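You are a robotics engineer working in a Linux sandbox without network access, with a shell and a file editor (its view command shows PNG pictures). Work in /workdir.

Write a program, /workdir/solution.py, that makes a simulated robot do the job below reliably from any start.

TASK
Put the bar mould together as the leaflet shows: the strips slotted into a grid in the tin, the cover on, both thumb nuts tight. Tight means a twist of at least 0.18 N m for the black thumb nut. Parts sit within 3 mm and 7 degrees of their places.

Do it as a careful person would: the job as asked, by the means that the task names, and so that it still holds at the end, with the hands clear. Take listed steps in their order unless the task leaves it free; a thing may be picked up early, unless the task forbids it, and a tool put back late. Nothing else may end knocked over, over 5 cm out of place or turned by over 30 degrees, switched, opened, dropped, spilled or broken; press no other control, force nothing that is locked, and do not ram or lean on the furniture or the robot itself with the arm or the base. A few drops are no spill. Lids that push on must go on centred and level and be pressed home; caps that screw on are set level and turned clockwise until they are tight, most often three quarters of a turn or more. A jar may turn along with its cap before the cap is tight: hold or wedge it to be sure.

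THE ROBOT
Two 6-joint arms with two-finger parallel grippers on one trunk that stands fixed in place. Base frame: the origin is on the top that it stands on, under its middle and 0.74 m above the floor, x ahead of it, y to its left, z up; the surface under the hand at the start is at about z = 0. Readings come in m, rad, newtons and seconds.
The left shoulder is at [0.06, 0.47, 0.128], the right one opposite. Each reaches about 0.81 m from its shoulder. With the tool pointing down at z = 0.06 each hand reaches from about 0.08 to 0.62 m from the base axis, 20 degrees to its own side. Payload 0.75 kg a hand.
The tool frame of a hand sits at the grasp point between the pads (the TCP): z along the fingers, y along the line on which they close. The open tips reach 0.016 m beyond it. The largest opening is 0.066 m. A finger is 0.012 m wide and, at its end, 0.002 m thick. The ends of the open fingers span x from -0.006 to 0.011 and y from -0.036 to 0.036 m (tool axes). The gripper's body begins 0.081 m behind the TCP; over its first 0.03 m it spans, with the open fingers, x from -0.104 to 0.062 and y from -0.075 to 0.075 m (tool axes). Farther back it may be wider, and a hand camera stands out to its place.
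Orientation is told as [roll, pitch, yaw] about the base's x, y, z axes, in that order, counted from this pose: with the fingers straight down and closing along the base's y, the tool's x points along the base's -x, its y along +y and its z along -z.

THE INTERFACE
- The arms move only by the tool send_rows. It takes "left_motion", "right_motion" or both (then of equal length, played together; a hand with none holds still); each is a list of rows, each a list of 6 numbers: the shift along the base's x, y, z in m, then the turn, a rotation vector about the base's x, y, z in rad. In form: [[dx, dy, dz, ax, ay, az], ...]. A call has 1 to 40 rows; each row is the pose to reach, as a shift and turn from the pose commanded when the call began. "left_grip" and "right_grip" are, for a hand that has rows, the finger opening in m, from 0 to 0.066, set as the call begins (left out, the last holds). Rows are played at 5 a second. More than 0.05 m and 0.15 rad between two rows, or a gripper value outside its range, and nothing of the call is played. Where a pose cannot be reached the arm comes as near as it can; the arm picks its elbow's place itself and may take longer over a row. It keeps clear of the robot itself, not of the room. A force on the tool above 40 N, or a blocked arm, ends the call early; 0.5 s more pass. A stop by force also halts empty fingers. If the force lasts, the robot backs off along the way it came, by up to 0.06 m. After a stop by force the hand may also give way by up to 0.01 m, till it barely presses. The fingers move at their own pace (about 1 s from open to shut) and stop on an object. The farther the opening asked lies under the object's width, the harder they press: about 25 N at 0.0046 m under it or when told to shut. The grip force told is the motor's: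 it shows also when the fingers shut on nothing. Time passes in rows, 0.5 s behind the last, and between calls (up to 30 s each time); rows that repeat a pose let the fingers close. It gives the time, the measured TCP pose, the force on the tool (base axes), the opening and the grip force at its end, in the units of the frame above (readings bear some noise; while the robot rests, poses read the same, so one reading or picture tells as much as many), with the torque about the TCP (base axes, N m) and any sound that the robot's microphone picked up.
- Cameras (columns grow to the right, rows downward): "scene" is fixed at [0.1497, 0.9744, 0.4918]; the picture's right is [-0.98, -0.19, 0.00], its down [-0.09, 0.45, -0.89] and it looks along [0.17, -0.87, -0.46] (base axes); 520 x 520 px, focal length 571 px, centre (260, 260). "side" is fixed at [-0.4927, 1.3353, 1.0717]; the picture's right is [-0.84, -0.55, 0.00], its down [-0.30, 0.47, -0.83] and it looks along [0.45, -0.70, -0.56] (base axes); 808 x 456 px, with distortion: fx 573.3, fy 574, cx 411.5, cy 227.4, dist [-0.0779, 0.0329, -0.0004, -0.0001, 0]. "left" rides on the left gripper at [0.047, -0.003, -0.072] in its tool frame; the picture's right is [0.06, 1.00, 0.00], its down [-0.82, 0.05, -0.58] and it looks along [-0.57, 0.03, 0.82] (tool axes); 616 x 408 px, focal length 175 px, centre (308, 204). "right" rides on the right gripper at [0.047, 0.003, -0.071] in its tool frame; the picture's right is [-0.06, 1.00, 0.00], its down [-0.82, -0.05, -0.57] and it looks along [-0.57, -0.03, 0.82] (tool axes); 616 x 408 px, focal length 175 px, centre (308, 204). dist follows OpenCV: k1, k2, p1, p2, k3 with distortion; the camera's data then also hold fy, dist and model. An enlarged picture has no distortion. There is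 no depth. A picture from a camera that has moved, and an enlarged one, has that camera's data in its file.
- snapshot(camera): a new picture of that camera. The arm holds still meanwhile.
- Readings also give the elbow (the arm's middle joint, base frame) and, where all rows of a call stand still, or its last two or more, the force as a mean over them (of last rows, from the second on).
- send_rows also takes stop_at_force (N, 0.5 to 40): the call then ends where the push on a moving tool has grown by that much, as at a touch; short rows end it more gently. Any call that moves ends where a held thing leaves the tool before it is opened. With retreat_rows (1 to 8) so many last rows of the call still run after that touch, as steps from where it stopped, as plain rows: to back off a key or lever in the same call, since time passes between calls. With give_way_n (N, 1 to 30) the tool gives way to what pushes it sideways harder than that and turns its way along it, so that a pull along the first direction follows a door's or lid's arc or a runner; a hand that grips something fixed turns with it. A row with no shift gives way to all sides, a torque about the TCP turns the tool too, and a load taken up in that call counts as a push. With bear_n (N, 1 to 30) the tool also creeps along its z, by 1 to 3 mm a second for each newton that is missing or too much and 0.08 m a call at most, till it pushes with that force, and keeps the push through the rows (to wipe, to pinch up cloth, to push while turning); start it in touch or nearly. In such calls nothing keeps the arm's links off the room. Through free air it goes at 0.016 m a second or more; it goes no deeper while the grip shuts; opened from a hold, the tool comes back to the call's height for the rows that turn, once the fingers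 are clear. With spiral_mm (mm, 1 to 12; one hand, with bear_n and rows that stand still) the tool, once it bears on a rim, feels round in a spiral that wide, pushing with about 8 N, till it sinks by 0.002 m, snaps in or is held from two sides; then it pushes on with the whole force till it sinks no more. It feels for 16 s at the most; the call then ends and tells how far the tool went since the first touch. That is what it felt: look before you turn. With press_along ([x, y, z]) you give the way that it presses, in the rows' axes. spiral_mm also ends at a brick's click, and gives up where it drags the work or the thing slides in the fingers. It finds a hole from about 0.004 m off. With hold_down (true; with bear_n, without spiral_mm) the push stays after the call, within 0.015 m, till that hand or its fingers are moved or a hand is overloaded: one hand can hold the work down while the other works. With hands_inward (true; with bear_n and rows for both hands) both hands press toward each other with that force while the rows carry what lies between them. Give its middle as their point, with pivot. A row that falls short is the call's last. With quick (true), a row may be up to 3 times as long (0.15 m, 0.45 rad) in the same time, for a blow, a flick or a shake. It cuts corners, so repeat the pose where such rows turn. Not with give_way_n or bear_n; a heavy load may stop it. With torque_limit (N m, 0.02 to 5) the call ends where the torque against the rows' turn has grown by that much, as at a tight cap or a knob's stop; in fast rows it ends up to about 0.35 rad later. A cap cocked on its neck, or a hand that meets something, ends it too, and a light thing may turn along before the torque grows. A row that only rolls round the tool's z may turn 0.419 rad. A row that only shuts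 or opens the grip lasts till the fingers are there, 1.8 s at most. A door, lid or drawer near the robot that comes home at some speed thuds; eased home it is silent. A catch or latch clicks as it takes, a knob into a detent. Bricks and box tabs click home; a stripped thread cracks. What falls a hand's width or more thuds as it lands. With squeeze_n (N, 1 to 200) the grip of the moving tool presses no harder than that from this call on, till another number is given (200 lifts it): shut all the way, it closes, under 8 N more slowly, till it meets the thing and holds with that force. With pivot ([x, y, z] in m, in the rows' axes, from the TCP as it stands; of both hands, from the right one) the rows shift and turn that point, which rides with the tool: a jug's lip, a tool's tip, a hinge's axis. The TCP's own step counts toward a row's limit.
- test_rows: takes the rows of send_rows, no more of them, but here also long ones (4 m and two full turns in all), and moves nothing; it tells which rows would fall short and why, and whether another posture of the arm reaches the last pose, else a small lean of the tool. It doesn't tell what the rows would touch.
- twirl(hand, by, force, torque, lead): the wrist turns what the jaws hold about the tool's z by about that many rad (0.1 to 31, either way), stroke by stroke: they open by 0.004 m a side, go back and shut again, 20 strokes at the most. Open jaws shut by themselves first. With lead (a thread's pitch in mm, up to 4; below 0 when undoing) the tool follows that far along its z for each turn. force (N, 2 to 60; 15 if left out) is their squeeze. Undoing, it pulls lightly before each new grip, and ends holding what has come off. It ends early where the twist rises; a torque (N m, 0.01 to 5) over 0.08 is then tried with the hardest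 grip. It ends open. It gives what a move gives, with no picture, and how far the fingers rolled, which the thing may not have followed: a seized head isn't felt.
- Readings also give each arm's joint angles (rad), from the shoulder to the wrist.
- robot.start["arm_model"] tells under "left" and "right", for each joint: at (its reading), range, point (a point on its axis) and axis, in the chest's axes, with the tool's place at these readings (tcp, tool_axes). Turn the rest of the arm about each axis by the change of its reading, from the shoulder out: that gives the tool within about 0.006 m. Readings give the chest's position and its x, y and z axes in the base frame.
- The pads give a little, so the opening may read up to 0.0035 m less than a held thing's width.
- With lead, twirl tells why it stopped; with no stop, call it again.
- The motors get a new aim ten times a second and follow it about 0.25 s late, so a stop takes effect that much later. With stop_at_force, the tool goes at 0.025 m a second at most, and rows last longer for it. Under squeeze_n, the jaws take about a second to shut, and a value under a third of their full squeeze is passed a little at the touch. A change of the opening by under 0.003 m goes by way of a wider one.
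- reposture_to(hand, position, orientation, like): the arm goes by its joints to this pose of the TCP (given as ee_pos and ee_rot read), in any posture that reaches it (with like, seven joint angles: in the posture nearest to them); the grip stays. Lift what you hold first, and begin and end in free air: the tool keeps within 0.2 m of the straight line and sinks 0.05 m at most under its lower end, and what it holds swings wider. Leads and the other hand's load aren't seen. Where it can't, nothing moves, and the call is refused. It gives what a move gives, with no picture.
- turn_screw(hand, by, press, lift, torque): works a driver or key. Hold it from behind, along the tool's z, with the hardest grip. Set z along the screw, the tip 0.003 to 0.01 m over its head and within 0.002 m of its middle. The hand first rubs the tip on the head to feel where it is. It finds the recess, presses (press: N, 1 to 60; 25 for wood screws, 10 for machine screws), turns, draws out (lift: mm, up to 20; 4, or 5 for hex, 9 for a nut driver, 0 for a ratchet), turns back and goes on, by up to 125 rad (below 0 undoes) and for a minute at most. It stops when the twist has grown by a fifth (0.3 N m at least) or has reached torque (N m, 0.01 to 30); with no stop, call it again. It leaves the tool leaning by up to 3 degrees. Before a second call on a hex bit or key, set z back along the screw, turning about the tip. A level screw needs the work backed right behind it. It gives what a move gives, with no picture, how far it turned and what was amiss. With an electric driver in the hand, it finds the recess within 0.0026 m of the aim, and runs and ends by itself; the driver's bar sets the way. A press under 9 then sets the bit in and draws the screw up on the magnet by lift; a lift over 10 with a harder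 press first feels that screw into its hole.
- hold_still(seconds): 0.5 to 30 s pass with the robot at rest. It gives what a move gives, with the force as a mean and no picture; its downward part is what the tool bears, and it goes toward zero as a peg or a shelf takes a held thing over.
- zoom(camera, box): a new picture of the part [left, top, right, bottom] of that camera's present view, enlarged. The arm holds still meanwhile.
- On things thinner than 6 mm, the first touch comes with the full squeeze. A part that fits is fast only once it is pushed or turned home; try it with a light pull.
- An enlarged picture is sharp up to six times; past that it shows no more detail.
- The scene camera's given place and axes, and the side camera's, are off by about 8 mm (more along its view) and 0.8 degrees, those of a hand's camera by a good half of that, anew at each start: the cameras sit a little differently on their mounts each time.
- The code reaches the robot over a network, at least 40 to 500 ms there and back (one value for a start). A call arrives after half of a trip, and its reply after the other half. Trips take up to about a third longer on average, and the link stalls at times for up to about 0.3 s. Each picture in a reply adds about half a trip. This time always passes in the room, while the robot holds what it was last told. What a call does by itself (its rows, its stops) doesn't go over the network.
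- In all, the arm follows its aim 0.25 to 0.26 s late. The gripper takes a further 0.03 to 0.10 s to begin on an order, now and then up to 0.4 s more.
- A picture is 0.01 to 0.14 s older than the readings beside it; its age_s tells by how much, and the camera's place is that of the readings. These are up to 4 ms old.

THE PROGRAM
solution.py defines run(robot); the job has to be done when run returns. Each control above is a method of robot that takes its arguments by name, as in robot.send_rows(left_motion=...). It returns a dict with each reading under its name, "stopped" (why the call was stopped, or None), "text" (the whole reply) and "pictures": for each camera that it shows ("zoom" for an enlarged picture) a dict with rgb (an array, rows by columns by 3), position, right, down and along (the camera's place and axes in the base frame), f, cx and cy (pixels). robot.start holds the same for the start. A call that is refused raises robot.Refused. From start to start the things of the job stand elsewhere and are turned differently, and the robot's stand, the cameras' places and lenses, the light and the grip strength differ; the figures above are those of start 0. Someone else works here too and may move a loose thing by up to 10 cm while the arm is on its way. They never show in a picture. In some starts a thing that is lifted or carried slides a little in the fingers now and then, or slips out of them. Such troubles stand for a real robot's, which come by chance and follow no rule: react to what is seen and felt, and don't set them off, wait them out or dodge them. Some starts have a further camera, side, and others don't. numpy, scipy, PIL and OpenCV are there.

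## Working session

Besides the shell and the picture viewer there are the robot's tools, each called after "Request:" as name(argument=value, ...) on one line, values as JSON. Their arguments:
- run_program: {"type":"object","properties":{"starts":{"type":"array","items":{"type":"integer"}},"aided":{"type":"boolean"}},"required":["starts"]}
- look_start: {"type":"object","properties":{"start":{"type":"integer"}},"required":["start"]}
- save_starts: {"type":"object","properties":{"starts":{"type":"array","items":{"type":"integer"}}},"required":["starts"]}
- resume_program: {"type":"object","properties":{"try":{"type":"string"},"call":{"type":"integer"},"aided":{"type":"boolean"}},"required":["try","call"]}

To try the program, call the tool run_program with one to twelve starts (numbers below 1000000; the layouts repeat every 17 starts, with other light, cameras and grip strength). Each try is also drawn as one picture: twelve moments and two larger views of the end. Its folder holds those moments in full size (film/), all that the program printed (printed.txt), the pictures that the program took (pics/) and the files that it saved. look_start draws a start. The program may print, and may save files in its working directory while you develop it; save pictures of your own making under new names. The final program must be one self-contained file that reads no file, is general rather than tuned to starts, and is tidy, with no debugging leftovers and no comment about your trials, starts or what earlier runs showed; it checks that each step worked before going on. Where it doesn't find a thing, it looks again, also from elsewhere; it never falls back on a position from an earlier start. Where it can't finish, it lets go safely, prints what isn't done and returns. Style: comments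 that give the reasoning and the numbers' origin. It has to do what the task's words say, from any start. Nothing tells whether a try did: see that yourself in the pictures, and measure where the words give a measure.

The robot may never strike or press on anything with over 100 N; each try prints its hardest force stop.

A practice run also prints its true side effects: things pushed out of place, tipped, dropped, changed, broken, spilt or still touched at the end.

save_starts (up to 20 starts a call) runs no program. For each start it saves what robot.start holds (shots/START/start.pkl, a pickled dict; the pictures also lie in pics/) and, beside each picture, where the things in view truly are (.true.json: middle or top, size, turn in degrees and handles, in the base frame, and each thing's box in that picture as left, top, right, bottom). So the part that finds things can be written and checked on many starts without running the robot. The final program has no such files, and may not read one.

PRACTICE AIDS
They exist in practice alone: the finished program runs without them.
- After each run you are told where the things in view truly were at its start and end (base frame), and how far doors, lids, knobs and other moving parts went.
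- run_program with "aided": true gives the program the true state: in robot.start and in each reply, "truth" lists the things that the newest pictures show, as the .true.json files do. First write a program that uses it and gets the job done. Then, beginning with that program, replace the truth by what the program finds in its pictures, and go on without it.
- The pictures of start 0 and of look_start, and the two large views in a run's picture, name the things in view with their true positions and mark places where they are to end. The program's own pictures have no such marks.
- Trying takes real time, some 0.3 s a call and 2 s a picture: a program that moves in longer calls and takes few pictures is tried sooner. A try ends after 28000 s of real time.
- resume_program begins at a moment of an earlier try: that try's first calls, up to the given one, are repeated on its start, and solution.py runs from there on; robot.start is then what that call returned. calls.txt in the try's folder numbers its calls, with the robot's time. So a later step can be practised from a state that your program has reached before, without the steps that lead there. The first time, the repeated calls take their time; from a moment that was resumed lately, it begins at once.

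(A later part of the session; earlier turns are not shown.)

View /workdir/tmp/m.png

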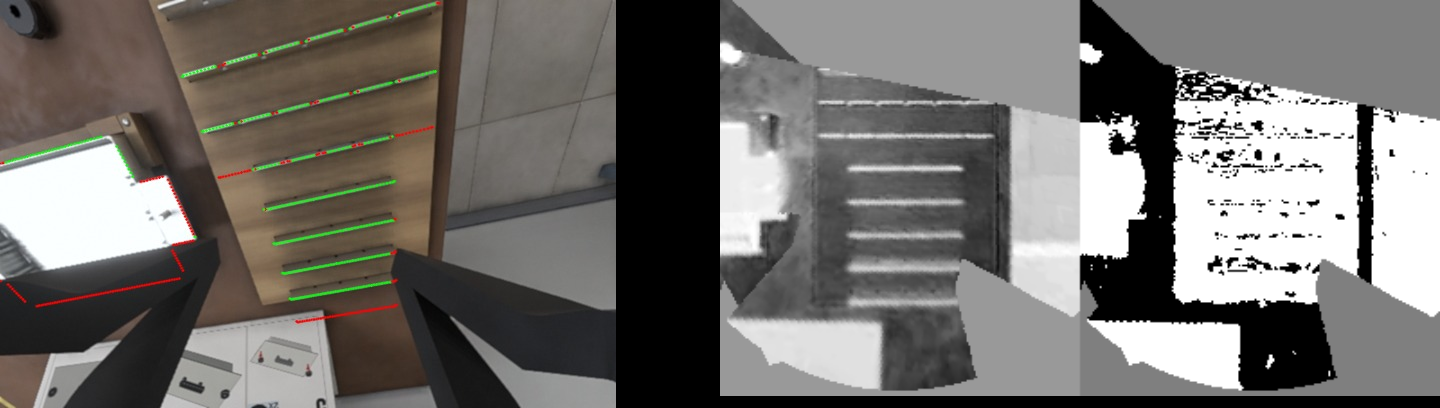

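```bash
cd /workdir && W=260 ./t 025 223 'CHECKPOINT tighten_thumb_nut_1' 'CHECKPOINT tighten_thumb_nut_2' | grep -B4 -A2 -E "TEXT" | sed -E 's/tw .*st /st /' | head -24; echo; ./t 025 225 'CHECKPOINT the_cover' 'not found' 'see|>>>|TROUB|grip|plan ->|bare' | sed -E 's/tw .*st /st /' | head -70
```

```text
#464 STOPPED send_rows stopped in row 4 (left hand): the torque grew by the amount asked; 
#465 roll (0.09999999999999964, 0.07) {'torque_limit': 0.22} True q6 2.65 w 0.0251 T [0.07, -0.33, -0.08] moved [0.01 -0.25 0.05] [-59.0, 78.0]
#466 roll ((2.5962115647438804), 0.03) {} False q6 2.64 w 0.0251 T [0.26, 0.15, 0.24] moved [0.75 -0.34 0.1] [-59.0, 78.0]
#467 roll ((2.5860275601996943), 0.03) {} False q6 2.61 w 0.0251 T [-0.16, -0.07, 0.42] moved [0.63 -0.26 1.12] [-59.0, 77.0]
#468 TEXT send_rows left hand out of reach, approached as far as the arm can: row 1 (row 1: the arm can't take that pose from this posture; short by 0.0 m and 0.052 rad)
#468 TROUBLE the left arm fell short
#469 go l [368.88 248.7 125.] off [1.86 -1.35 4.01 6.29 9.57 0.78] F [0.8, -0.7, -5.6] w 0.0419
--
#479 STOPPED send_rows stopped in row 5 (left hand): the torque grew by the amount asked; 
#480 roll (0.09999999999999964, 0.07) {'torque_limit': 0.22} True q6 2.55 w 0.0252 T [0.01, -0.38, -0.07] moved [0.07 -0.51 0.61] [-59.0, 76.0]
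#481 roll ((2.4958446203646583), 0.03) {} False q6 2.53 w 0.0249 T [0.3, 0.18, 0.18] moved [0.65 0.01 0.05] [-59.0, 76.0]
#482 roll ((2.4842286568204837), 0.03) {} False q6 2.50 w 0.0248 T [-0.16, -0.21, 0.39] moved [0.15 -0.09 0.51] [-59.0, 75.0]
#483 TEXT send_rows left hand out of reach, approached as far as the arm can: row 1 (row 1: the arm can't take that pose from this posture; short by 0.0 m and 0.052 rad)
#483 TROUBLE the left arm fell short
#484 go l [369.21 247.74 125.] off [2.45 -1.44 4.52 5.72 11.29 1.79] F [1.8, -0.7, -5.3] w 0.0424

#256 >>> find the cover clock 440.0
#258 see l the tin OK 61/61 st [17.2 0. 0.4 -1.4 1.1 8.2] 
#260 see l the tin OK 172/182 st [19. -1.2 0.5 -2.1 1.9 13.8] 
#262 see l the tin OK 136/136 st [20.2 -2.5 0.5 -2.1 1.8 17.7] 
#265 see r the tin OK 224/228 st [18.8 -1. 0.4 -2. 1.8 13.2] TRUE-B [2. -5.7 -0.4] yaw -0.8 tilt 0/0.2
#267 see r the tin OK 39/50 st [18.8 -1.4 0.4 -2. 1.8 14.7] 
#267 see r the cover OK 310/310 st [-0.3 0.9 0.1 -0.3 0.3 24.7] TRUE-B [-2.7 -6.9 -0.1] yaw -1.4 tilt 0/0.0
#267 >>> plan the cover clock 467.2
#268 plan -> None
#268 >>> relay the cover clock 472.5
#270 see l the tin OK 166/166 st [18.5 -1. 0.4 -2. 1.6 13.3] TRUE-B [2. -5.4 -0.4] yaw -0.8 tilt 0/0.1
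#273 see r the tin OK 103/115 st [18.1 -0.6 0.4 -2. 1.6 12.1] 
#273 >>> bare_places the cover clock 485.7
#273 bare_places -> [((24.9), (([160., 0., 2.]), -71)), ((24.9), (([160., 0., 2.]), 79)), ((24.9), (([180., 0., 2.]), -56)), ((25.0), (([160., 0., 2.]), -86))]
#273 >>> plan the cover clock 485.7
#275 plan -> ((([3.5, 0. , 30.5]), 180), (0.0), (([160., 0., 2.]), 79))
#275 >>> pick the cover clock 485.7
#277 see r the cover OK 204/204 st [-0.9 1. -0.2 -0.6 1.4 23.4] TRUE-B [-2. -7. 0.2] yaw -1.3 tilt 0/0.1
#279 see r the cover OK 176/180 st [-1. 1.2 -0.2 -0.5 1.2 23.1] TRUE-B [-2. -7.1 0.2] yaw -1.3 tilt 0/0.1
#281 see r the cover OK 115/121 st [-1. 1.4 -0.2 -0.4 1.2 22.7] TRUE-B [-2. -7.3 0.2] yaw -1.3 tilt 0/0.1
#282 grip r 0 w 0.0154 33.3
#285 see r the cover OK 89/102 HELD st [-0.1 0.3 0.2 5.4 0.1 2.2] TRUE-B [-2.1 -7. 1.3] yaw -0.6 tilt 1/1.2
#285 see r the tin NO 18/28 st [17.9 -0.3 0.5 -2.1 1.5 11.5] 
#285 >>> lower the cover clock 505.3
#288 see r the cover OK 90/102 HELD st [-0.1 0.3 0.2 4.4 -0.8 1.3] TRUE-B [2. -4.3 -0.8] yaw -0.8 tilt 0/0.5
#288 see r the tin NO 0/0 st [17.9 -0.3 0.5 -2.1 1.5 11.5] TRUE-B [2.6 -4.9 -0.5] yaw -0.7 tilt 0/0.2
#294 see r the cover OK 94/102 HELD st [-0.1 0.3 0.3 4.2 -0.9 0.4] TRUE-B [2.3 -4.4 -0.8] yaw -1.4 tilt 0/0.1
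#294 see r the tin NO 0/0 st [17.9 -0.3 0.5 -2.1 1.5 11.5] TRUE-B [2.6 -4.9 -0.5] yaw -0.7 tilt 0/0.2
#296 >>> let_go the cover clock 526.5
#297 grip r 0.04 w 0.0397 0.1
#302 see l the tin OK 112/124 st [17.9 -0.4 0.5 -2.1 1.3 11.5] 
#302 >>> find the cover clock 542.0
#304 see l the tin OK 111/124 st [17.9 -0.4 0.5 -2.1 1.3 11.5] 
#304 see l the cover OK 288/291 st [0.9 -1. 0.8 -0.2 1.6 20.9] TRUE-B [-0.2 -2.7 -0.8] yaw -1.2 tilt 0/0.1
#304 >>> plan the cover clock 544.9
#306 plan -> ((([-3.5, 0. , 30.5]), 0), (0.0), (([0., 0., 2.]), 0))
#306 >>> pick the cover clock 544.9
#308 see l the cover OK 202/202 st [0.7 -0.6 0.8 0.4 2.1 19.5] TRUE-B [0.3 -2.6 -0.8] yaw -1.1 tilt 0/0.1
#310 see l the cover NO 0/176 st [0.7 -0.6 0.8 0.4 2.1 19.5] TRUE-B [-51.7 59.4 -0.8] yaw 0.9 tilt 0/0.1
#310 TROUBLE the cover is not where it was
#311 >>> find the cover clock 557.0
#313 see l the tin OK 125/125 st [18.2 -0.8 0. -1.9 0.1 11.8] 
#316 see r the tin OK 39/47 st [17.9 -0.6 -0. -1.9 0.1 11.2] 
#319 see l the tin OK 111/111 st [17.9 -0.6 -0. -1.9 0.2 11.1] 
#319 see l the cover OK 256/280 st [0.7 0.3 0.6 0.6 0.4 3.6] TRUE-B [1.2 -2.7 -0.6] yaw -1.2 tilt 0/0.0
#319 >>> plan the cover clock 579.9
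#321 plan -> ((([-3.5, 0. , 30.5]), 0), (0.0), (([0., 0., 2.]), 0))
#321 >>> pick the cover clock 579.9
#323 see l the cover OK 196/203 st [0.3 0.7 0.7 1.1 1.5 2.1] TRUE-B [1.6 -2.5 -0.7] yaw -1.1 tilt 0/0.1
#325 see l the cover OK 170/178 st [0.2 0.9 0.7 1.5 1.7 0.6] TRUE-B [1.9 -2.3 -0.7] yaw -1.0 tilt 0/0.1
#327 see l the cover OK 109/120 st [-0.2 1. 0.7 1.5 1.6 1.4] TRUE-B [2. -2. -0.7] yaw -1.1 tilt 0/0.1
#328 grip l 0 w 0.0156 32.8
#331 see l the cover NO 9/101 HELD st [0. 0. 0. 0. 0. 0.] TRUE-B [1.7 -0.8 3.1] yaw 4.3 tilt 41/1.3
#331 see l the tin NO 0/0 st [18.1 -0.6 -0.2 -1.9 -0.1 11.5] 
#331 >>> lower the cover clock 598.0
#334 see l the cover OK 69/107 HELD st [10.1 -0.1 5.8 5.4 -469. 10.4] TRUE-B [2.1 -7.9 -2.] yaw -0.4 tilt 26/25.7
#334 see l the tin OK 39/39 st [18.1 -0.6 -0.2 -1.8 -0.1 11.6] TRUE-B [3.4 -5.1 0.2] yaw -0.7 tilt 0/0.1
#340 see l the cover OK 101/109 HELD st [10.1 -0. 5.7 8.2 -466.3 7.7] TRUE-B [2.7 -9.5 0.1] yaw -0.5 tilt 1/0.2
#340 see l the tin NO 0/0 st [18.1 -0.6 -0.2 -1.8 -0.1 11.6] TRUE-B [3.4 -5.1 0.2] yaw -0.7 tilt 0/0.1
#346 see l the cover OK 96/104 HELD st [10.4 0.1 7. -9.6 -470.4 1.5] TRUE-B [3.6 -9.2 -0.1] yaw -0.6 tilt 1/1.3
#346 see l the tin NO 0/0 st [18.1 -0.6 -0.2 -1.8 -0.1 11.6] TRUE-B [3.4 -5.1 0.2] yaw -0.7 tilt 0/0.1
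#356 see l the cover OK 97/107 HELD st [9.9 0.1 5.6 7.3 -460. 1.7] TRUE-B [2.9 -8.9 -0.] yaw -0.1 tilt 1/1.2
#356 see l the tin NO 0/0 st [18.1 -0.6 -0.2 -1.8 -0.1 11.6] TRUE-B [3.4 -5.1 0.2] yaw -0.7 tilt 0/0.1
#367 see l the cover OK 97/107 HELD st [9.8 0.1 5.5 7.4 -457.2 1.2] TRUE-B [2.9 -8.6 0.3] yaw -0.6 tilt 1/0.2
#367 see l the tin NO 0/0 st [18.1 -0.6 -0.2 -1.8 -0.1 11.6] TRUE-B [3.4 -5.1 0.2] yaw -0.7 tilt 0/0.1
#373 see l the cover OK 100/106 HELD st [10. 0. 5.9 4.7 -462.8 3.4] TRUE-B [2.6 -8.6 0.1] yaw -1.0 tilt 1/0.7
#373 see l the tin NO 0/0 st [18.1 -0.6 -0.2 -1.8 -0.1 11.6] TRUE-B [3.4 -5.1 0.2] yaw -0.7 tilt 0/0.1
#383 see l the cover OK 98/107 HELD st [9.9 0. 5.6 9.1 -459.3 2.6] TRUE-B [2.8 -9.3 -0.2] yaw -0.5 tilt 0/0.4
#383 see l the tin NO 0/0 st [18.1 -0.6 -0.2 -1.8 -0.1 11.6] TRUE-B [3.4 -5.1 0.2] yaw -0.7 tilt 0/0.1
#389 see l the cover OK 97/103 HELD st [10.1 0.1 6.7 -5.8 -463.1 0.6] TRUE-B [3.2 -9.4 -0.7] yaw -0.7 tilt 1/1.2
```

```bash
cd /workdir && ls && wc -l src/*.py && cat build.sh && cat src/50_arm.py
```

```text
build.sh
dev
mont.py
pics
runs
shots
solution.py
src
start0
sumry.py
t
tmp
   86 src/10_base.py
   19 src/20_parts.py
  231 src/30_edges.py
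   75 src/35_shapes.py
   91 src/40_belief.py
  355 src/50_arm.py
  127 src/60_table.py
   94 src/65_loose.py
  340 src/70_job.py
 1418 total
#!/bin/bash
# ./build.sh            final program;   ./build.sh dev/x.py ...   with the logging wrapper and extras
cd /workdir
python3 - "$@" <<'P'
import sys,glob
files=sorted(glob.glob('src/*.py'))
if len(sys.argv)>1: files+=['dev/wrap.py']+[a for a in sys.argv[1:] if a!='wrap']
s='\n\n\n'.join(open(f).read().strip('\n') for f in files)+'\n'
compile(s,'solution.py','exec');open('solution.py','w').write(s);print(len(s.splitlines()),'lines')
P
# ---------------------------------------------------------------- the arms

class Chain:
    """The six moving joints of an arm, from the arm model of the start."""

    def __init__(self, start, side):
        model, chest = start["arm_model"][side], np.array(start["chest position"])
        self.moving = moving = np.ptp(model["range"], axis=1) > 0
        self.zero, self.range = np.array(model["at"])[moving], np.array(model["range"])[moving]
        self.points = np.array(model["point"])[moving] + chest
        axes = np.array(model["axis"])[moving]
        self.axes = axes / norm(axes, axis=1)[:, None]
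        self.tool = frame(model["tcp"] + chest, nearest_rotation(np.transpose(model["tool_axes"])))

    def walk(self, angles):
        """The tool's pose, and a point on each joint's axis with its direction."""
        pose, points, axes = np.eye(4), [], []
        for point, axis, angle in zip(self.points, self.axes, angles - self.zero):
            points.append(pose[:3, :3] @ point + pose[:3, 3])
            axes.append(pose[:3, :3] @ axis)
            turn = spin(axis * angle)
            pose = pose @ frame(point - turn @ point, turn)
        return pose @ self.tool, np.array(points), np.array(axes)

    def pose(self, angles):
        return self.walk(angles)[0]

    def angles(self, pose, near):
        """Newton's method from a nearby posture; None where the pose is out of reach."""
        for _ in range(40):
            reached, points, axes = self.walk(near)
            off = gap(reached, pose)
            if np.abs(off).max() < 1e-6:
                return near
            jacobian = np.c_[np.cross(axes, reached[:3, 3] - points), axes].T
            step = np.linalg.solve(jacobian.T @ jacobian + 1e-7 * np.eye(6), jacobian.T @ off)
            near = near + step / max(np.abs(step).max() / 0.3, 1)
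        return None

    def levers(self, angles):
        """Gravity's lever at each joint, for the mass of the hand and for that of the elbow."""
        pose, points, axes = self.walk(angles)
        hand = np.cross(axes, carry(pose, [0, 0, -0.1]) - points)[:, 2]
        elbow = np.cross(axes[1], points[2] - points[1])[2]
        return hand, elbow


# Before a joint moves, its command must lead it by its friction and by gravity's pull
# (rad, and rad for each metre of lever; both fitted to commands and readings).
PLAY = np.array([2.0, 9.5, 6.5, 2.6, 3.2, 2.4]) * 1e-3
DROOP = np.array([0, 35, 35, 0, 0, 0]) * 1e-3
FLIP = 2.5e-3                   # a smaller turning round is mostly the readings' noise
RUN_UP = np.array([12, 12, 15, 20, 20, 20]) * 1e-3      # well over a joint's jump of 9e-3
# What the constant errors leave unexplained, fading over 0.15 m or 1 rad of travel.
STRAY = np.r_[[0.4 * MM] * 3, [0.002] * 3]
STRETCHED = 0.4                 # the elbow's angle 3 mm short of full reach
BENT = np.array([0, 0, 1.7, 0, 1.5, 0])     # elbow up, fingers down
TRAVEL = 0.125                  # with the TCP this high, what it holds clears the studs by 3 cm
WIDE_OPEN = 66 * MM
FINGERTIP = 16.5 * MM           # beyond the TCP
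VIEW = [103, 0, 513, 272]       # the part of a hand's picture that the gripper leaves most free


def aloft(pose):
    return raised(pose, max(TRAVEL - pose[2, 3], 0))


def stations(start, goal):
    """Up, across and down; a short way is gone straight."""
    way = gap(start, goal)
    if norm(way[:2]) < 10 * MM and norm(way[3:]) < 0.1:
        return [goal]
    return [aloft(pose) for pose in (start, goal) if pose[2, 3] < TRAVEL - 8 * MM] + [goal]


def camera_pose(picture):
    axes = np.transpose([picture["right"], picture["down"], picture["along"]])
    return frame(picture["position"], nearest_rotation(axes))


class Arm:
    """Moves and sees in true poses, that is, with the believed errors taken out."""

    def __init__(self, robot, side, belief):
        self.robot, self.side, self.belief = robot, side, belief
        self.chain = Chain(robot.start, side)
        self.shoulder = self.chain.points[0]
        self.home = hand_pose([0.3, 0.9 * self.shoulder[1], 0.25])
        self.mount = inv(self.pose_read(robot.start)) @ camera_pose(robot.start["pictures"][side])
        self.zeros, self.sag, self.load, self.skew, self.stray = ((side, n) for n in range(5))
        belief.renew(self.zeros, [0.04] * 6)
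        belief.renew(self.sag, [0.08] * 5)
        belief.renew(self.load, [0] * 5)
        belief.renew(self.skew, [4 * MM, 4 * MM, 9 * MM, 0.01, 0.01, 0.01])
        belief.renew(self.stray, STRAY)
        self.angles, self.slack, self.mounts = self.chain.zero, np.zeros(6), []
        self.calibrated = False
        self.take(robot.start)
        self.axis = self.command[:3, 2]

    # ---- where it is

    def pose_read(self, reply):
        turn = Rotation.from_euler("xyz", reply[self.side + "_ee_rot"]).as_matrix()
        return frame(reply[self.side + "_ee_pos"], turn @ FINGERS_DOWN)

    def take(self, reply):
        """Read a reply. Joints and pose bear separate noise, so their mean is used."""
        self.reply, self.opening = reply, reply[self.side + "_width"]
        told = np.array(reply[self.side + "_joint angles"])[self.chain.moving]
        solved = self.chain.angles(self.pose_read(reply), told)
        before, self.angles = self.angles, told if solved is None else (told + solved) / 2
        way = gap(self.chain.pose(before), self.chain.pose(self.angles))
        keep = np.exp(-norm(way[:3]) / 0.15 - norm(way[3:]))
        self.belief.fade(self.stray, keep, STRAY * np.sqrt(1 - keep ** 2))
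        # Rows count from the command, which is taken to lead the joints as in free air.
        self.command = self.command_for(self.angles, self.slack)

    def errors(self, angles):
        hand, elbow = self.chain.levers(angles)
        sag = self.belief[self.sag] + self.belief[self.load]
        return self.belief[self.zeros] + np.r_[0, sag[:4], 0] * hand + np.eye(6)[1] * sag[4] * elbow

    def pose(self, angles=None):
        angles = self.angles if angles is None else angles
        return shifted(self.chain.pose(angles + self.errors(angles)), self.belief[self.stray])

    def camera(self, angles=None):
        return self.pose(angles) @ self.mount @ twist(self.belief[self.skew])

    def keys(self):
        return [self.zeros, self.sag, self.load, self.stray]

    def posture(self, pose, near=None, spare=0.03):
        """The joint readings at which the tool truly has this pose, with so many rad to spare."""
        near = self.angles if near is None else near
        true = self.chain.angles(shifted(pose, -self.belief[self.stray]), near + self.errors(near))
        if true is not None:
            angles = wrapped(true - self.errors(true - self.errors(true)))
            low, high = self.chain.range.T
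            if np.all((angles > low + spare) & (angles < high - spare)) \
                    and true[2] > STRETCHED + 3 * spare:
                return angles
        raise Trouble(f"the {self.side} arm does not reach {pose[:3, 3].round(3)}")

    def distance(self, point):
        return norm(point[:2] - self.shoulder[:2])

    # ---- planning

    def route(self, first, goal, step, turn=0.09):
        """Postures from first to goal, along a straight line that does not cut in toward the
        shoulder. The tool turns as the joints would, which keeps the wrist within its range."""
        start, last = self.pose(first), self.posture(goal, first)
        ends = np.array([start[:3, 3], goal[:3, 3]]) - self.shoulder
        count = int(max(norm(ends[1] - ends[0]) / step, np.abs(last - first).max() / turn,
                        norm(gap(start, goal)[3:]) / turn)) + 1
        postures = [first]
        for share in np.arange(1, count + 1) / count:
            point = ends[0] + share * (ends[1] - ends[0])
            point[:2] *= max(norm(ends[:, :2], axis=1).min() / norm(point[:2]), 1)
            axes = self.pose(first + share * (last - first))[:3, :3]
            postures.append(self.posture(frame(self.shoulder + point, axes), postures[-1]))
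        return postures[1:]

    def reaches(self, pose):
        """With enough to spare for corrections: 0.15 rad a joint, about 15 mm of stretch."""
        try:
            self.posture(aloft(pose), self.posture(pose, spare=0.15), spare=0.1)
        except Trouble:
            return False
        return True

    def can(self, *goals):
        """Whether the robot, which keeps clear of itself, would travel to these poses in turn."""
        postures, rows = [self.angles], [np.zeros(6)]
        try:
            for goal in goals:
                inward = (self.shoulder - goal[:3, 3]) * [1, 1, 0] / self.distance(goal[:3, 3])
                margin = shifted(goal, 6 * MM * inward - [0, 0, 4 * MM])
                for station in (*stations(self.pose(postures[-1]), goal), margin):
                    postures += self.route(postures[-1], station, 0.15, 0.8)
        except Trouble:
            return False
        for angles in postures[1:]:
            row = gap(self.command, self.chain.pose(angles))
            beyond = row - 2 * np.pi * np.r_[0, 0, 0, row[3:]] / (norm(row[3:]) + 1e-9)
            rows.append(min(row, beyond, key=lambda candidate: norm(candidate - rows[-1])))
        answer = self.robot.test_rows(**{self.side + "_motion": np.array(rows[1:41]).tolist()})
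        return "short by" not in answer["text"]

    # ---- moving

    def command_for(self, angles, slack):
        return self.chain.pose(angles + slack + DROOP * self.chain.levers(angles)[0])

    def send(self, rows, grip=None, **options):
        """Play rows. Only a torque limit that was asked for may stop them; True if it did."""
        options[self.side + "_motion"] = np.asarray(rows, float).tolist()
        if grip is not None:
            options[self.side + "_grip"] = float(grip)
        try:
            self.take(self.robot.send_rows(**options))
        except self.robot.Refused as refusal:
            raise Trouble(f"refused: {refusal}") from None
        stopped = self.reply["stopped"]
        self.axis = spin(rows[-1][3:]) @ self.axis
        if stopped:     # the robot then takes the measured pose for its command
            self.command = self.pose_read(self.reply)
            self.axis = self.command[:3, 2]
        if stopped and not ("torque_limit" in options and "torque" in stopped):
            raise Trouble(stopped)
        if "short by" in self.reply["text"]:
            raise Trouble(f"the {self.side} arm fell short")
        return bool(stopped)

    def unfold(self):
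        """Go home by the joints, which also works from full stretch and fixes the command."""
        like = np.zeros(len(self.chain.moving))
        like[self.chain.moving] = self.chain.angles(self.home, BENT)
        try:
            self.take(self.robot.reposture_to(hand=self.side, position=self.home[:3, 3].tolist(),
                                              orientation=[0, 0, 0], like=like.tolist()))
            self.axis = self.home[:3, 2]
        except self.robot.Refused:
            self.travel(self.home)

    def go(self, goal, step=25 * MM, grip=None, touching=False):
        """In a straight line, by about step a row. A move that may end in touch keeps its push."""
        postures = self.route(self.angles, goal, step)
        if len(postures) > 30:      # keeps a call under half a turn
            self.go(self.pose(postures[len(postures) // 2]), step, grip, touching)
            return self.go(goal, step, None, touching)
        commands = []
        for before, after in zip([self.angles] + postures, postures + postures[-1:]):
            self.slack = np.clip(self.slack + (after - before) * PLAY / FLIP, -PLAY, PLAY)
            commands.append(self.command_for(after, self.slack))
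        self.send([gap(self.command, pose) for pose in commands], grip)
        # A joint that overshot rests within its play.
        self.slack = np.clip(self.slack + postures[-1] - self.angles, -PLAY, PLAY)
        self.command = commands[-1] if touching else self.command_for(self.angles, self.slack)

    def travel(self, goal, grip=None):
        for station in stations(self.pose(), goal):
            self.go(station, grip=grip)

    def approach(self, goal, probes, within):
        """Come down to goal until the probes (tool frame) are that near their places sideways.

        The joints stick and slip, so a small correction misses by as much as it mends. A run-up
        in which every joint slides repeats to 0.6 mm, and its miss can be aimed off."""
        there = self.posture(goal)
        way = self.posture(raised(goal, 12 * MM)) - there
        run_up = self.pose(there + np.where(way < 0, -1, 1) * np.maximum(np.abs(way), RUN_UP))
        for attempt in range(9):
            target = raised(goal, 3 * MM * (attempt == 0))      # the first miss may be that large
            self.go(run_up, step=8 * MM, touching=attempt > 0)
            self.go(target, step=4 * MM, touching=True)
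            off = (carry(self.pose(), probes) - carry(target, probes)) * [1, 1, 0.4]
            if attempt and norm(off, axis=1).max() < within * (1 + attempt / 12):
                return
            self.command = shifted(self.command,
                                   gap(target, self.pose()) * max(0.8 - 0.2 * attempt, 0.4))

    def roll(self, wrist, step, sink=0.0, **options):
        """Turn about the tool's z till the last joint reads wrist; down is clockwise.

        The axis must be the very one commanded. Half a degree off, the turn would swing the
        wrist round, the large joints would change their play and the hand its height by 7 mm."""
        by = self.angles[5] - wrist
        count = int(abs(by) / step) + 1
        whole = np.r_[self.axis * sink, self.axis * by]
        stopped = self.send(np.outer(np.arange(1, count + 1) / count, whole), **options)
        if stopped:
            self.relax()
        return stopped

    def relax(self):
        """Put the command in the middle of the joints' play, so that a jolt moves none of them."""
        row = gap(self.command, self.command_for(self.angles, np.zeros(6)))
        self.slack = np.zeros(6)
        self.send([row])

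    def wind_up(self, torque):
        """Turn on in small steps, and tell whether what is held stands that twist at rest."""
        for _ in range(8):
            self.roll(self.angles[5] - 0.05, 0.03)
            if self.reply[self.side + "_torque"][2] > torque:
                return True
        return False

    def grip(self, opening, squeeze=200):
        command = self.command
        self.send(np.zeros((1, 6)), opening, squeeze_n=squeeze)
        self.command = command

    # ---- seeing

    def look(self, *boxes):
        tiles = [self.robot.zoom(camera=self.side, box=list(box))["pictures"]["zoom"]
                 for box in boxes or [VIEW]]
        # The picture's place is a third reading, once the mount that it assumes is averaged out.
        told = camera_pose(tiles[0])
        self.mounts.append(untwist(inv(self.chain.pose(self.angles) @ self.mount) @ told))
        tool = told @ inv(self.mount @ twist(np.mean(self.mounts, axis=0)))
        self.angles = self.angles + (self.chain.angles(tool, self.angles) - self.angles) / 3
        picture = Picture(tiles)
        if not self.calibrated and self.opening > WIDE_OPEN - MM:
            self.calibrate(picture)
        self.hide_fingers(picture)
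        return picture

    def hide_fingers(self, picture):
        into_camera = inv(self.mount @ twist(self.belief[self.skew]))
        for side in SIGNS:
            corners = picture.project(carry(into_camera, finger_corners(self.opening, side)))
            outer, front, back, inner = corners
            # The knuckle bulges out level with the point up the outer edge.
            far = 10 * picture.f
            picture.hide([outer + [side * far, 0], outer, front, back, back + 10 * (inner - back),
                          outer + [side * far, far]])

    def calibrate(self, picture):
        """The open fingers are a known shape at a known place, which shows how the camera sits."""
        def pose_of():
            return inv(self.mount @ twist(self.belief[self.skew]))

        pose, spread = self.belief.expect(pose_of, [self.skew])
        fit = Fit(picture, finger_edges(WIDE_OPEN), pose, spread + np.diag(FIT_FLOOR ** 2) * 4)
        self.calibrated = fit.good.mean() > 0.6
        if self.calibrated:
            self.belief.absorb(pose_of, [self.skew], fit)

    def see(self, picture, thing, least=0.6, guessed=None):
        """Fit a thing, and believe the fit if that share of the edges in view is found.

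        Where the pose was guessed from this very picture, the search keeps that near to it."""
        def pose_of():
            return inv(self.camera()) @ thing.pose()

        keys = self.keys() + [self.skew] + thing.keys()
        pose, spread = self.belief.expect(pose_of, keys)
        spread = 2 * spread + np.diag(FIT_FLOOR ** 2) * 9
        if guessed is not None:
            spread = inv(inv(spread) + np.diag(guessed ** -2.0))
        fit = Fit(picture, thing.edges, pose, spread)
        if fit.good.sum() < max(least * fit.shown.sum(), 0.15 * len(thing.edges), 8):
            return False
        self.belief.absorb(pose_of, keys, fit)
        return True

    def hide(self, picture, thing):
        into_camera = inv(self.camera()) @ thing.pose()
        pixels = picture.project(carry(into_camera, thing.edges[:, :3]))
        picture.hide(cv2.convexHull(pixels[pixels.max(1) < 5e3].astype(np.float32))[:, 0])
```

```bash
cd /workdir && cat src/70_job.py
```

```text
# ---------------------------------------------------------------- the job

LOOKOUTS = ((0.33, 0.17), (0.33, 0.43), (0.16, 0.25), (0.3, -0.05), (0.4, -0.2), (0.2, -0.25),
            (0.45, 0.1), (0.18, 0.08), (0.33, -0.43))       # places on the table to look at
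GUESSED = doubt(8, 8, 25, 5, 5, 3)      # a match in the maps, as the camera has it
ON_TABLE = doubt(40, 40, 0.4, 0.1, 0.1, 10)
JOSTLED = doubt(0.4, 0.4, 0, 0, 0, 0.15)        # the tin has a millimetre of play in its nest
TOLERANCE = 2.5 * MM
WOUND = 2.8                     # the wrist's reading at the start of a stroke
TIGHT = 0.3                     # N m; 0.18 is asked, and the wrist's friction may read as 0.1


class Job:
    def __init__(self, robot):
        self.belief = belief = Belief()
        self.arms = [Arm(robot, side, belief) for side in ("left", "right")]
        self.near = self.landmark = self.held = None
        self.table, self.lookouts = Table(), -1
        self.tin = Thing(belief, "the tin", tin_edges(), NEST_HALF, plate_shape(tin_edges(), RIM))
        self.strips = [Strip(belief, number) for number in range(8)]
        self.cover = Cover(belief)
        self.nuts = [Nut(belief, number) for number in range(2)]
        self.rack = Thing(belief, "the rack", np.vstack(
            [placed(rack_slot(number), strip.edges) for number, strip in enumerate(self.strips)]),
            RACK_HALF, rack_shape())

    # ---- looking

    def use(self, arm):
        """One arm works at a time; the other waits high up on its own side."""
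        for other in self.arms:
            if other is not arm and norm(gap(other.pose(), other.home)[:3]) > 0.06:
                other.travel(other.home)

    def survey(self, point, arm=None):
        """Add a picture from over this place to the maps."""
        if arm is None:
            arm = min(self.arms, key=lambda arm: arm.distance(point) - 0.1 * (arm is self.near))
            if self.landmark and not arm.calibrated:    # the tin ties the two arms together
                self.survey(self.tin.pose()[:3, 3], arm)
        self.use(arm)
        outward = (point[:2] - arm.shoulder[:2]) / arm.distance(point)
        # The camera looks ahead of the hand; keep within reach and off the trunk's pole.
        x, y = arm.shoulder[:2] + outward * np.clip(arm.distance(point) - 0.04, 0.24, 0.48)
        arm.travel(hand_pose([max(x, 0.2), y, 0.22], np.arctan2(outward[1], outward[0])), WIDE_OPEN)
        picture = arm.look()
        self.table.add(arm, picture)
        if self.landmark:
            arm.see(picture, self.landmark, least=0.7)
        return arm, picture

    def find(self, thing):
        """Look at the best match in the maps from above and fit it; else look from elsewhere."""
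        for _ in range(2):
            welcome = np.ones(PLACES.shape[:2])
            if self.landmark:   # the other job's kit lies farther off
                welcome = np.exp(-norm(PLACES - self.tin.pose()[:2, 3], axis=-1) ** 2) \
                    * ~footprint(self.tin.pose(), NEST_HALF)
            for _ in LOOKOUTS:
                for _ in range(3):
                    guess = self.table.match(thing.shape, welcome)
                    if guess is None:
                        break
                    arm, picture = self.survey(guess[:3, 3])
                    again = self.table.match(thing.shape, welcome * footprint(guess, 0.04))
                    if again is not None:
                        thing.put(again, ON_TABLE)
                        if arm.see(picture, thing, least=0.65, guessed=GUESSED):
                            return arm
                        welcome = welcome * (1 - 0.5 * footprint(again, 0.03))
                self.lookouts += 1
                self.survey(np.array(LOOKOUTS[self.lookouts % len(LOOKOUTS)]))
        raise Trouble(f"{thing.name} was not found")

    def set_up(self):
        """Find the tin, learn the arm's errors by looking at it from several sides, find the rack."""
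        for arm in self.arms:
            arm.unfold()
        self.find(self.tin)
        self.landmark, middle = self.tin, self.tin.pose()[:3, 3]
        self.near = arm = min(self.arms, key=lambda arm: arm.distance(middle))
        self.use(arm)
        for yaw, lean, height in ((0, 0, 0.09), (90, 20, 0.1), (-60, 15, 0.12)):
            arm.travel(hand_pose(middle + [0, 0, height], np.sign(arm.shoulder[1]) * yaw * DEG,
                                 lean * DEG), WIDE_OPEN)
            arm.see(arm.look(), self.tin)
        self.find(self.rack)
        for number, strip in enumerate(self.strips):
            strip.put(self.rack.pose() @ rack_slot(number), doubt(1.5, 1, 0.5, 1, 0.2, 0.4), self.rack)

    # ---- planning

    def heights(self, part):
        return self.table.heights([(self.tin, RIM + STUD_HIGH), (self.rack, RACK_TOP), (part, 0)])

    def plan(self, arm, part, places):
        """The best grip, and the best of the places, that the arm gets through with."""
        heights = None if isinstance(part, Strip) else self.heights(part)

        def dislike(hand):
            if not arm.reaches(hand):
                return np.inf
            wrist = abs(arm.posture(hand)[5])
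            return 0.3 * wrist + (heights is not None and clash(heights, carry(hand, hand_hull(part.opening))))

        self.use(arm)
        options = [(rank + dislike(part.pose() @ grip), grip) for rank, grip in part.grips]
        for cost, grip in sorted(options, key=lambda option: option[0]):
            if cost < np.inf and arm.can(part.pose() @ grip):
                ends = [(rank + dislike(pose @ grip), pose, place) for rank, pose, place in places]
                for cost, pose, place in sorted(ends, key=lambda end: end[0])[:4]:
                    if cost < np.inf and arm.can(part.pose() @ grip, pose @ grip):
                        return grip, place
        return None

    def bare_places(self, part):
        """Free places on the table from which the near arm could take the part, best first."""
        heights, start = self.heights(part), part.pose()
        area = np.mgrid[-1:1:17j, -1:1:9j, 0:0:1j].reshape(3, -1).T * np.r_[part.half + 12 * MM, 0]
        turns = range(-90, 91, 15) if part is self.cover else [0]
        places = []
        for x, y in np.mgrid[0.16:0.42:0.02, -0.2:0.2:0.02].reshape(2, -1).T:
            for turn in turns:
                pose = upright([x, y, part.shape.origin], heading(start) + turn * DEG)
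                if self.near.distance(pose[:3, 3]) < 0.64 and not clash(heights, carry(pose, area)):
                    way = sum(clash(heights, carry(raised(shifted(start, gap(start, pose) * share), 0.09), area))
                              for share in (0.25, 0.5, 0.75))
                    stretch = max(arm.distance(pose[:3, 3]) for arm in self.arms)
                    places.append((50 * stretch + abs(turn) / 90 + way, pose, pose))
        places.sort(key=lambda place: place[0])
        return list(islice((place for place in places
                            if any(self.near.reaches(place[1] @ grip) for _, grip in part.grips)), 12))

    # ---- handling

    def pick(self, arm, part, grip):
        """Come down on the part, looking on the way, since someone may have moved it."""
        arm.travel(raised(part.pose() @ grip, 85 * MM), part.opening)
        for height, step in ((28 * MM, 15 * MM), (0, 5 * MM), (None, None)):
            self.belief.fade(part, 1, doubt(0.5, 0.5, 0, 0, 0, 0.2))
            if not arm.see(arm.look(), part, least=0.5):
                raise Trouble(f"{part.name} is not where it was")
            if step:
                arm.go(raised(part.pose() @ grip, height), step)
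        arm.grip(0)
        self.held, self.came_from = part, (part.pose(), part.carrier)
        # The pads draw the part into their plane; within it the part stays as it stood.
        off = untwist(inv(arm.pose()) @ part.pose() @ grip) * [1, 0, 1, 0, 1, 0]
        part.put(arm.pose() @ twist(off) @ inv(grip), doubt(0.4, 0.4, 0.4, 0.4, 0.4, 0.5), arm)
        if part is self.cover:      # a quarter of a kilogram
            self.belief.renew(arm.load, [0.015] * 4 + [0])
        arm.go(raised(arm.pose(), 28 * MM), step=8 * MM)
        arm.go(aloft(arm.pose()))
        self.check_hold(arm, part)

    def check_hold(self, arm, part):
        """See how the part lies in the fingers now, and the tin beyond it."""
        if not part.widths[0] < arm.opening < part.widths[1]:
            raise Trouble(f"{part.name} is not in the fingers")
        picture = arm.look()
        if not part.unseen:
            self.belief.fade(part, 1, part.slides())
            arm.see(picture, part, least=0.4)
            arm.hide(picture, part)
        arm.see(picture, self.landmark, least=0.5)

    def lower(self, arm, part, place, aside, within):
        """Bring the held part over place() and down into it, step by step; tell whether it went.

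        A part that is held up shows as a hand that lags behind its command."""
        def target(height):
            return shifted(place(), nudge * along + [0, 0, height])

        def goal(height):
            return target(height) @ inv(part.local())

        clear, *steps = part.steps
        along = np.cross((place() @ inv(part.local()))[:3, 1], [0, 0, 1])
        for attempt, nudge in enumerate(part.nudges):
            if attempt:
                arm.go(raised(arm.pose(), clear + 10 * MM - part.miss(place())[:, 2].mean()), 5 * MM)
                self.belief.fade(self.tin, 1, JOSTLED)
            arm.travel(shifted(goal(clear + 25 * MM), aside))
            self.check_hold(arm, part)
            arm.go(goal(clear + 20 * MM))
            for _ in range(3):
                arm.approach(goal(clear), carry(part.local(), part.probes), within)
                self.check_hold(arm, part)
                if norm(part.miss(target(clear)) * [1, 1, 0.4], axis=1).max() < 2 * within:
                    break
            for height in steps:
                arm.go(goal(height), step=3 * MM, touching=True)
                lag = part.miss(target(max(height, 0)))[:, 2].mean()
                if lag > 4 * MM + part.unseen * (height < 0):
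                    break
            else:
                return True
        return False

    def let_go(self, arm, part, pose, carrier=None):
        arm.grip(part.release)
        self.belief.renew(arm.load, [0] * 5)
        self.held = None
        part.put(pose, part.play, carrier)
        arm.go(raised(arm.pose(), 30 * MM), step=8 * MM)

    def relay(self, part):
        """The far arm brings a part to where the near arm reaches it."""
        arm = next(arm for arm in self.arms if arm is not self.near)
        for lookout in ((0.3, 0.03), (0.22, -0.1)):
            self.survey(np.array(lookout))
        plan = self.plan(arm, part, self.bare_places(part))
        if plan is None:
            raise Trouble(f"no arm gets {part.name} to the tin")
        grip, place = plan
        self.pick(arm, part, grip)
        if not self.lower(arm, part, lambda: place, (0, 0, 0), 3 * MM):
            raise Trouble(f"{part.name} does not come down on the table")
        self.let_go(arm, part, place)
        self.survey(place[:3, 3])

    def seat(self, part):
        """Bring a part to its place in the tin, by way of the table if it lies too far off."""
        arm, tin = self.near, self.tin
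        if part.carrier is tin and part is not self.cover:
            return      # an earlier attempt got this far
        for _ in range(3):
            if part.carrier is None:
                self.find(part)
            plan = self.plan(arm, part, [(0, tin.pose() @ seat, seat) for seat in part.seats])
            if plan or part.carrier:
                break
            self.relay(part)
        if not plan:
            raise Trouble(f"no arm gets {part.name} to the tin")
        grip, seat = plan
        self.pick(arm, part, grip)
        if not self.lower(arm, part, lambda: tin.pose() @ seat, part.aside, part.within):
            raise Trouble(f"{part.name} does not go in")
        self.let_go(arm, part, tin.pose() @ seat, tin)
        self.belief.fade(tin, 1, JOSTLED)
        arm.go(raised(arm.pose(), 40 * MM))
        if part is self.cover:
            self.landmark = part
        seen = arm.see(arm.look(), self.landmark)
        if part is self.cover and not (seen and norm(part.miss(tin.pose() @ seat), axis=1).max() < TOLERANCE):
            raise Trouble("the cover does not sit in its place")

    def on_stud(self, nut):
        """Look whether the nut is on its stud, and how far down."""
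        self.belief.fade(self.tin, 1, JOSTLED)
        self.belief.fade(nut, 1, doubt(0, 0, 0.7, 0, 0, 0))
        picture = self.near.look()
        self.near.see(picture, self.cover)
        return self.near.see(picture, nut, least=0.4)

    def tighten(self, nut):
        """Run the nut down lightly and fast; do the last turns slowly, with the hardest grip."""
        def around():
            return hand_pose(nut.pose()[:3, 3] + [0, 0, 4 * MM + FINGERTIP],
                             heading(arm.pose() @ frame(axes=FINGERS_DOWN)))

        def height():
            if not self.on_stud(nut):
                raise Trouble(f"{nut.name} is not on its stud")
            return nut.local()[2, 3] - PLATE

        arm, firm = self.near, False
        self.seat(nut)
        arm.travel(hand_pose(nut.pose()[:3, 3] + [0, 0, 70 * MM]), nut.opening)
        if not self.on_stud(nut):
            nut.carrier = None      # the next attempt looks for it on the table
            raise Trouble(f"{nut.name} has come off its stud")
        arm.go(around(), step=8 * MM)
        arm.relax()
        for stroke in range(20):
            arm.roll(WOUND, 0.3)
            firm = height() < 1.5 * LEAD or firm or stroke >= 5
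            for _ in range(3):
                if np.abs(gap(around(), arm.pose()) / [1.5, 1.5, 2, 30, 30, 1e3]).max() > MM:
                    arm.go(around(), step=5 * MM)
            arm.relax()
            tight = False
            try:
                arm.grip(0, 200 if firm else 15)
                if not nut.widths[0] < arm.opening < nut.widths[1]:
                    raise Trouble(f"{nut.name} is not in the fingers")
                if not firm:
                    firm = arm.roll(-WOUND, 0.3, LEAD * WOUND / np.pi, torque_limit=0.22)
                elif arm.roll(WOUND - 2.7, 0.07, torque_limit=0.22):
                    tight = arm.wind_up(TIGHT)
            finally:
                arm.grip(nut.release)
            if tight:
                arm.go(raised(arm.pose(), 30 * MM), step=8 * MM)
                if height() > TOLERANCE:
                    raise Trouble(f"{nut.name} jams on its stud")
                return
        raise Trouble(f"{nut.name} does not get tight")

    # ---- when a step has not worked

    def back_off(self):
        for arm in self.arms:
            if arm.pose()[2, 3] < TRAVEL - 8 * MM:
                arm.go(aloft(arm.pose()), step=8 * MM)

    def recover(self):
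        """Get both hands empty and clear. What is still held goes back to where it came from."""
        part = self.held
        if part:
            self.back_off()
            arm, (pose, carrier) = part.carrier, self.came_from
            if part.widths[0] < arm.opening < part.widths[1]:
                self.lower(arm, part, lambda: pose, (0, 0, 0), part.within)
            self.let_go(arm, part, pose, carrier)
        self.back_off()

    def insist(self, step, *arguments):
        for _ in range(6):
            try:
                self.recover()
                step(*arguments)
                return True
            except Trouble as trouble:
                print("Trouble:", trouble)
        return False


def run(robot):
    job = Job(robot)
    steps = [(job.seat, part, "in its place") for part in (*job.strips, job.cover, *job.nuts)] \
        + [(job.tighten, nut, "tight") for nut in job.nuts]
    if job.insist(job.set_up):
        while steps and job.insist(*steps[0][:2]):
            _, part, state = steps.pop(0)
            print(part.name, "is", state)
    job.insist(job.use, None)
    for _, part, state in steps:
        print("Not done:", part.name, "is not", state)
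```

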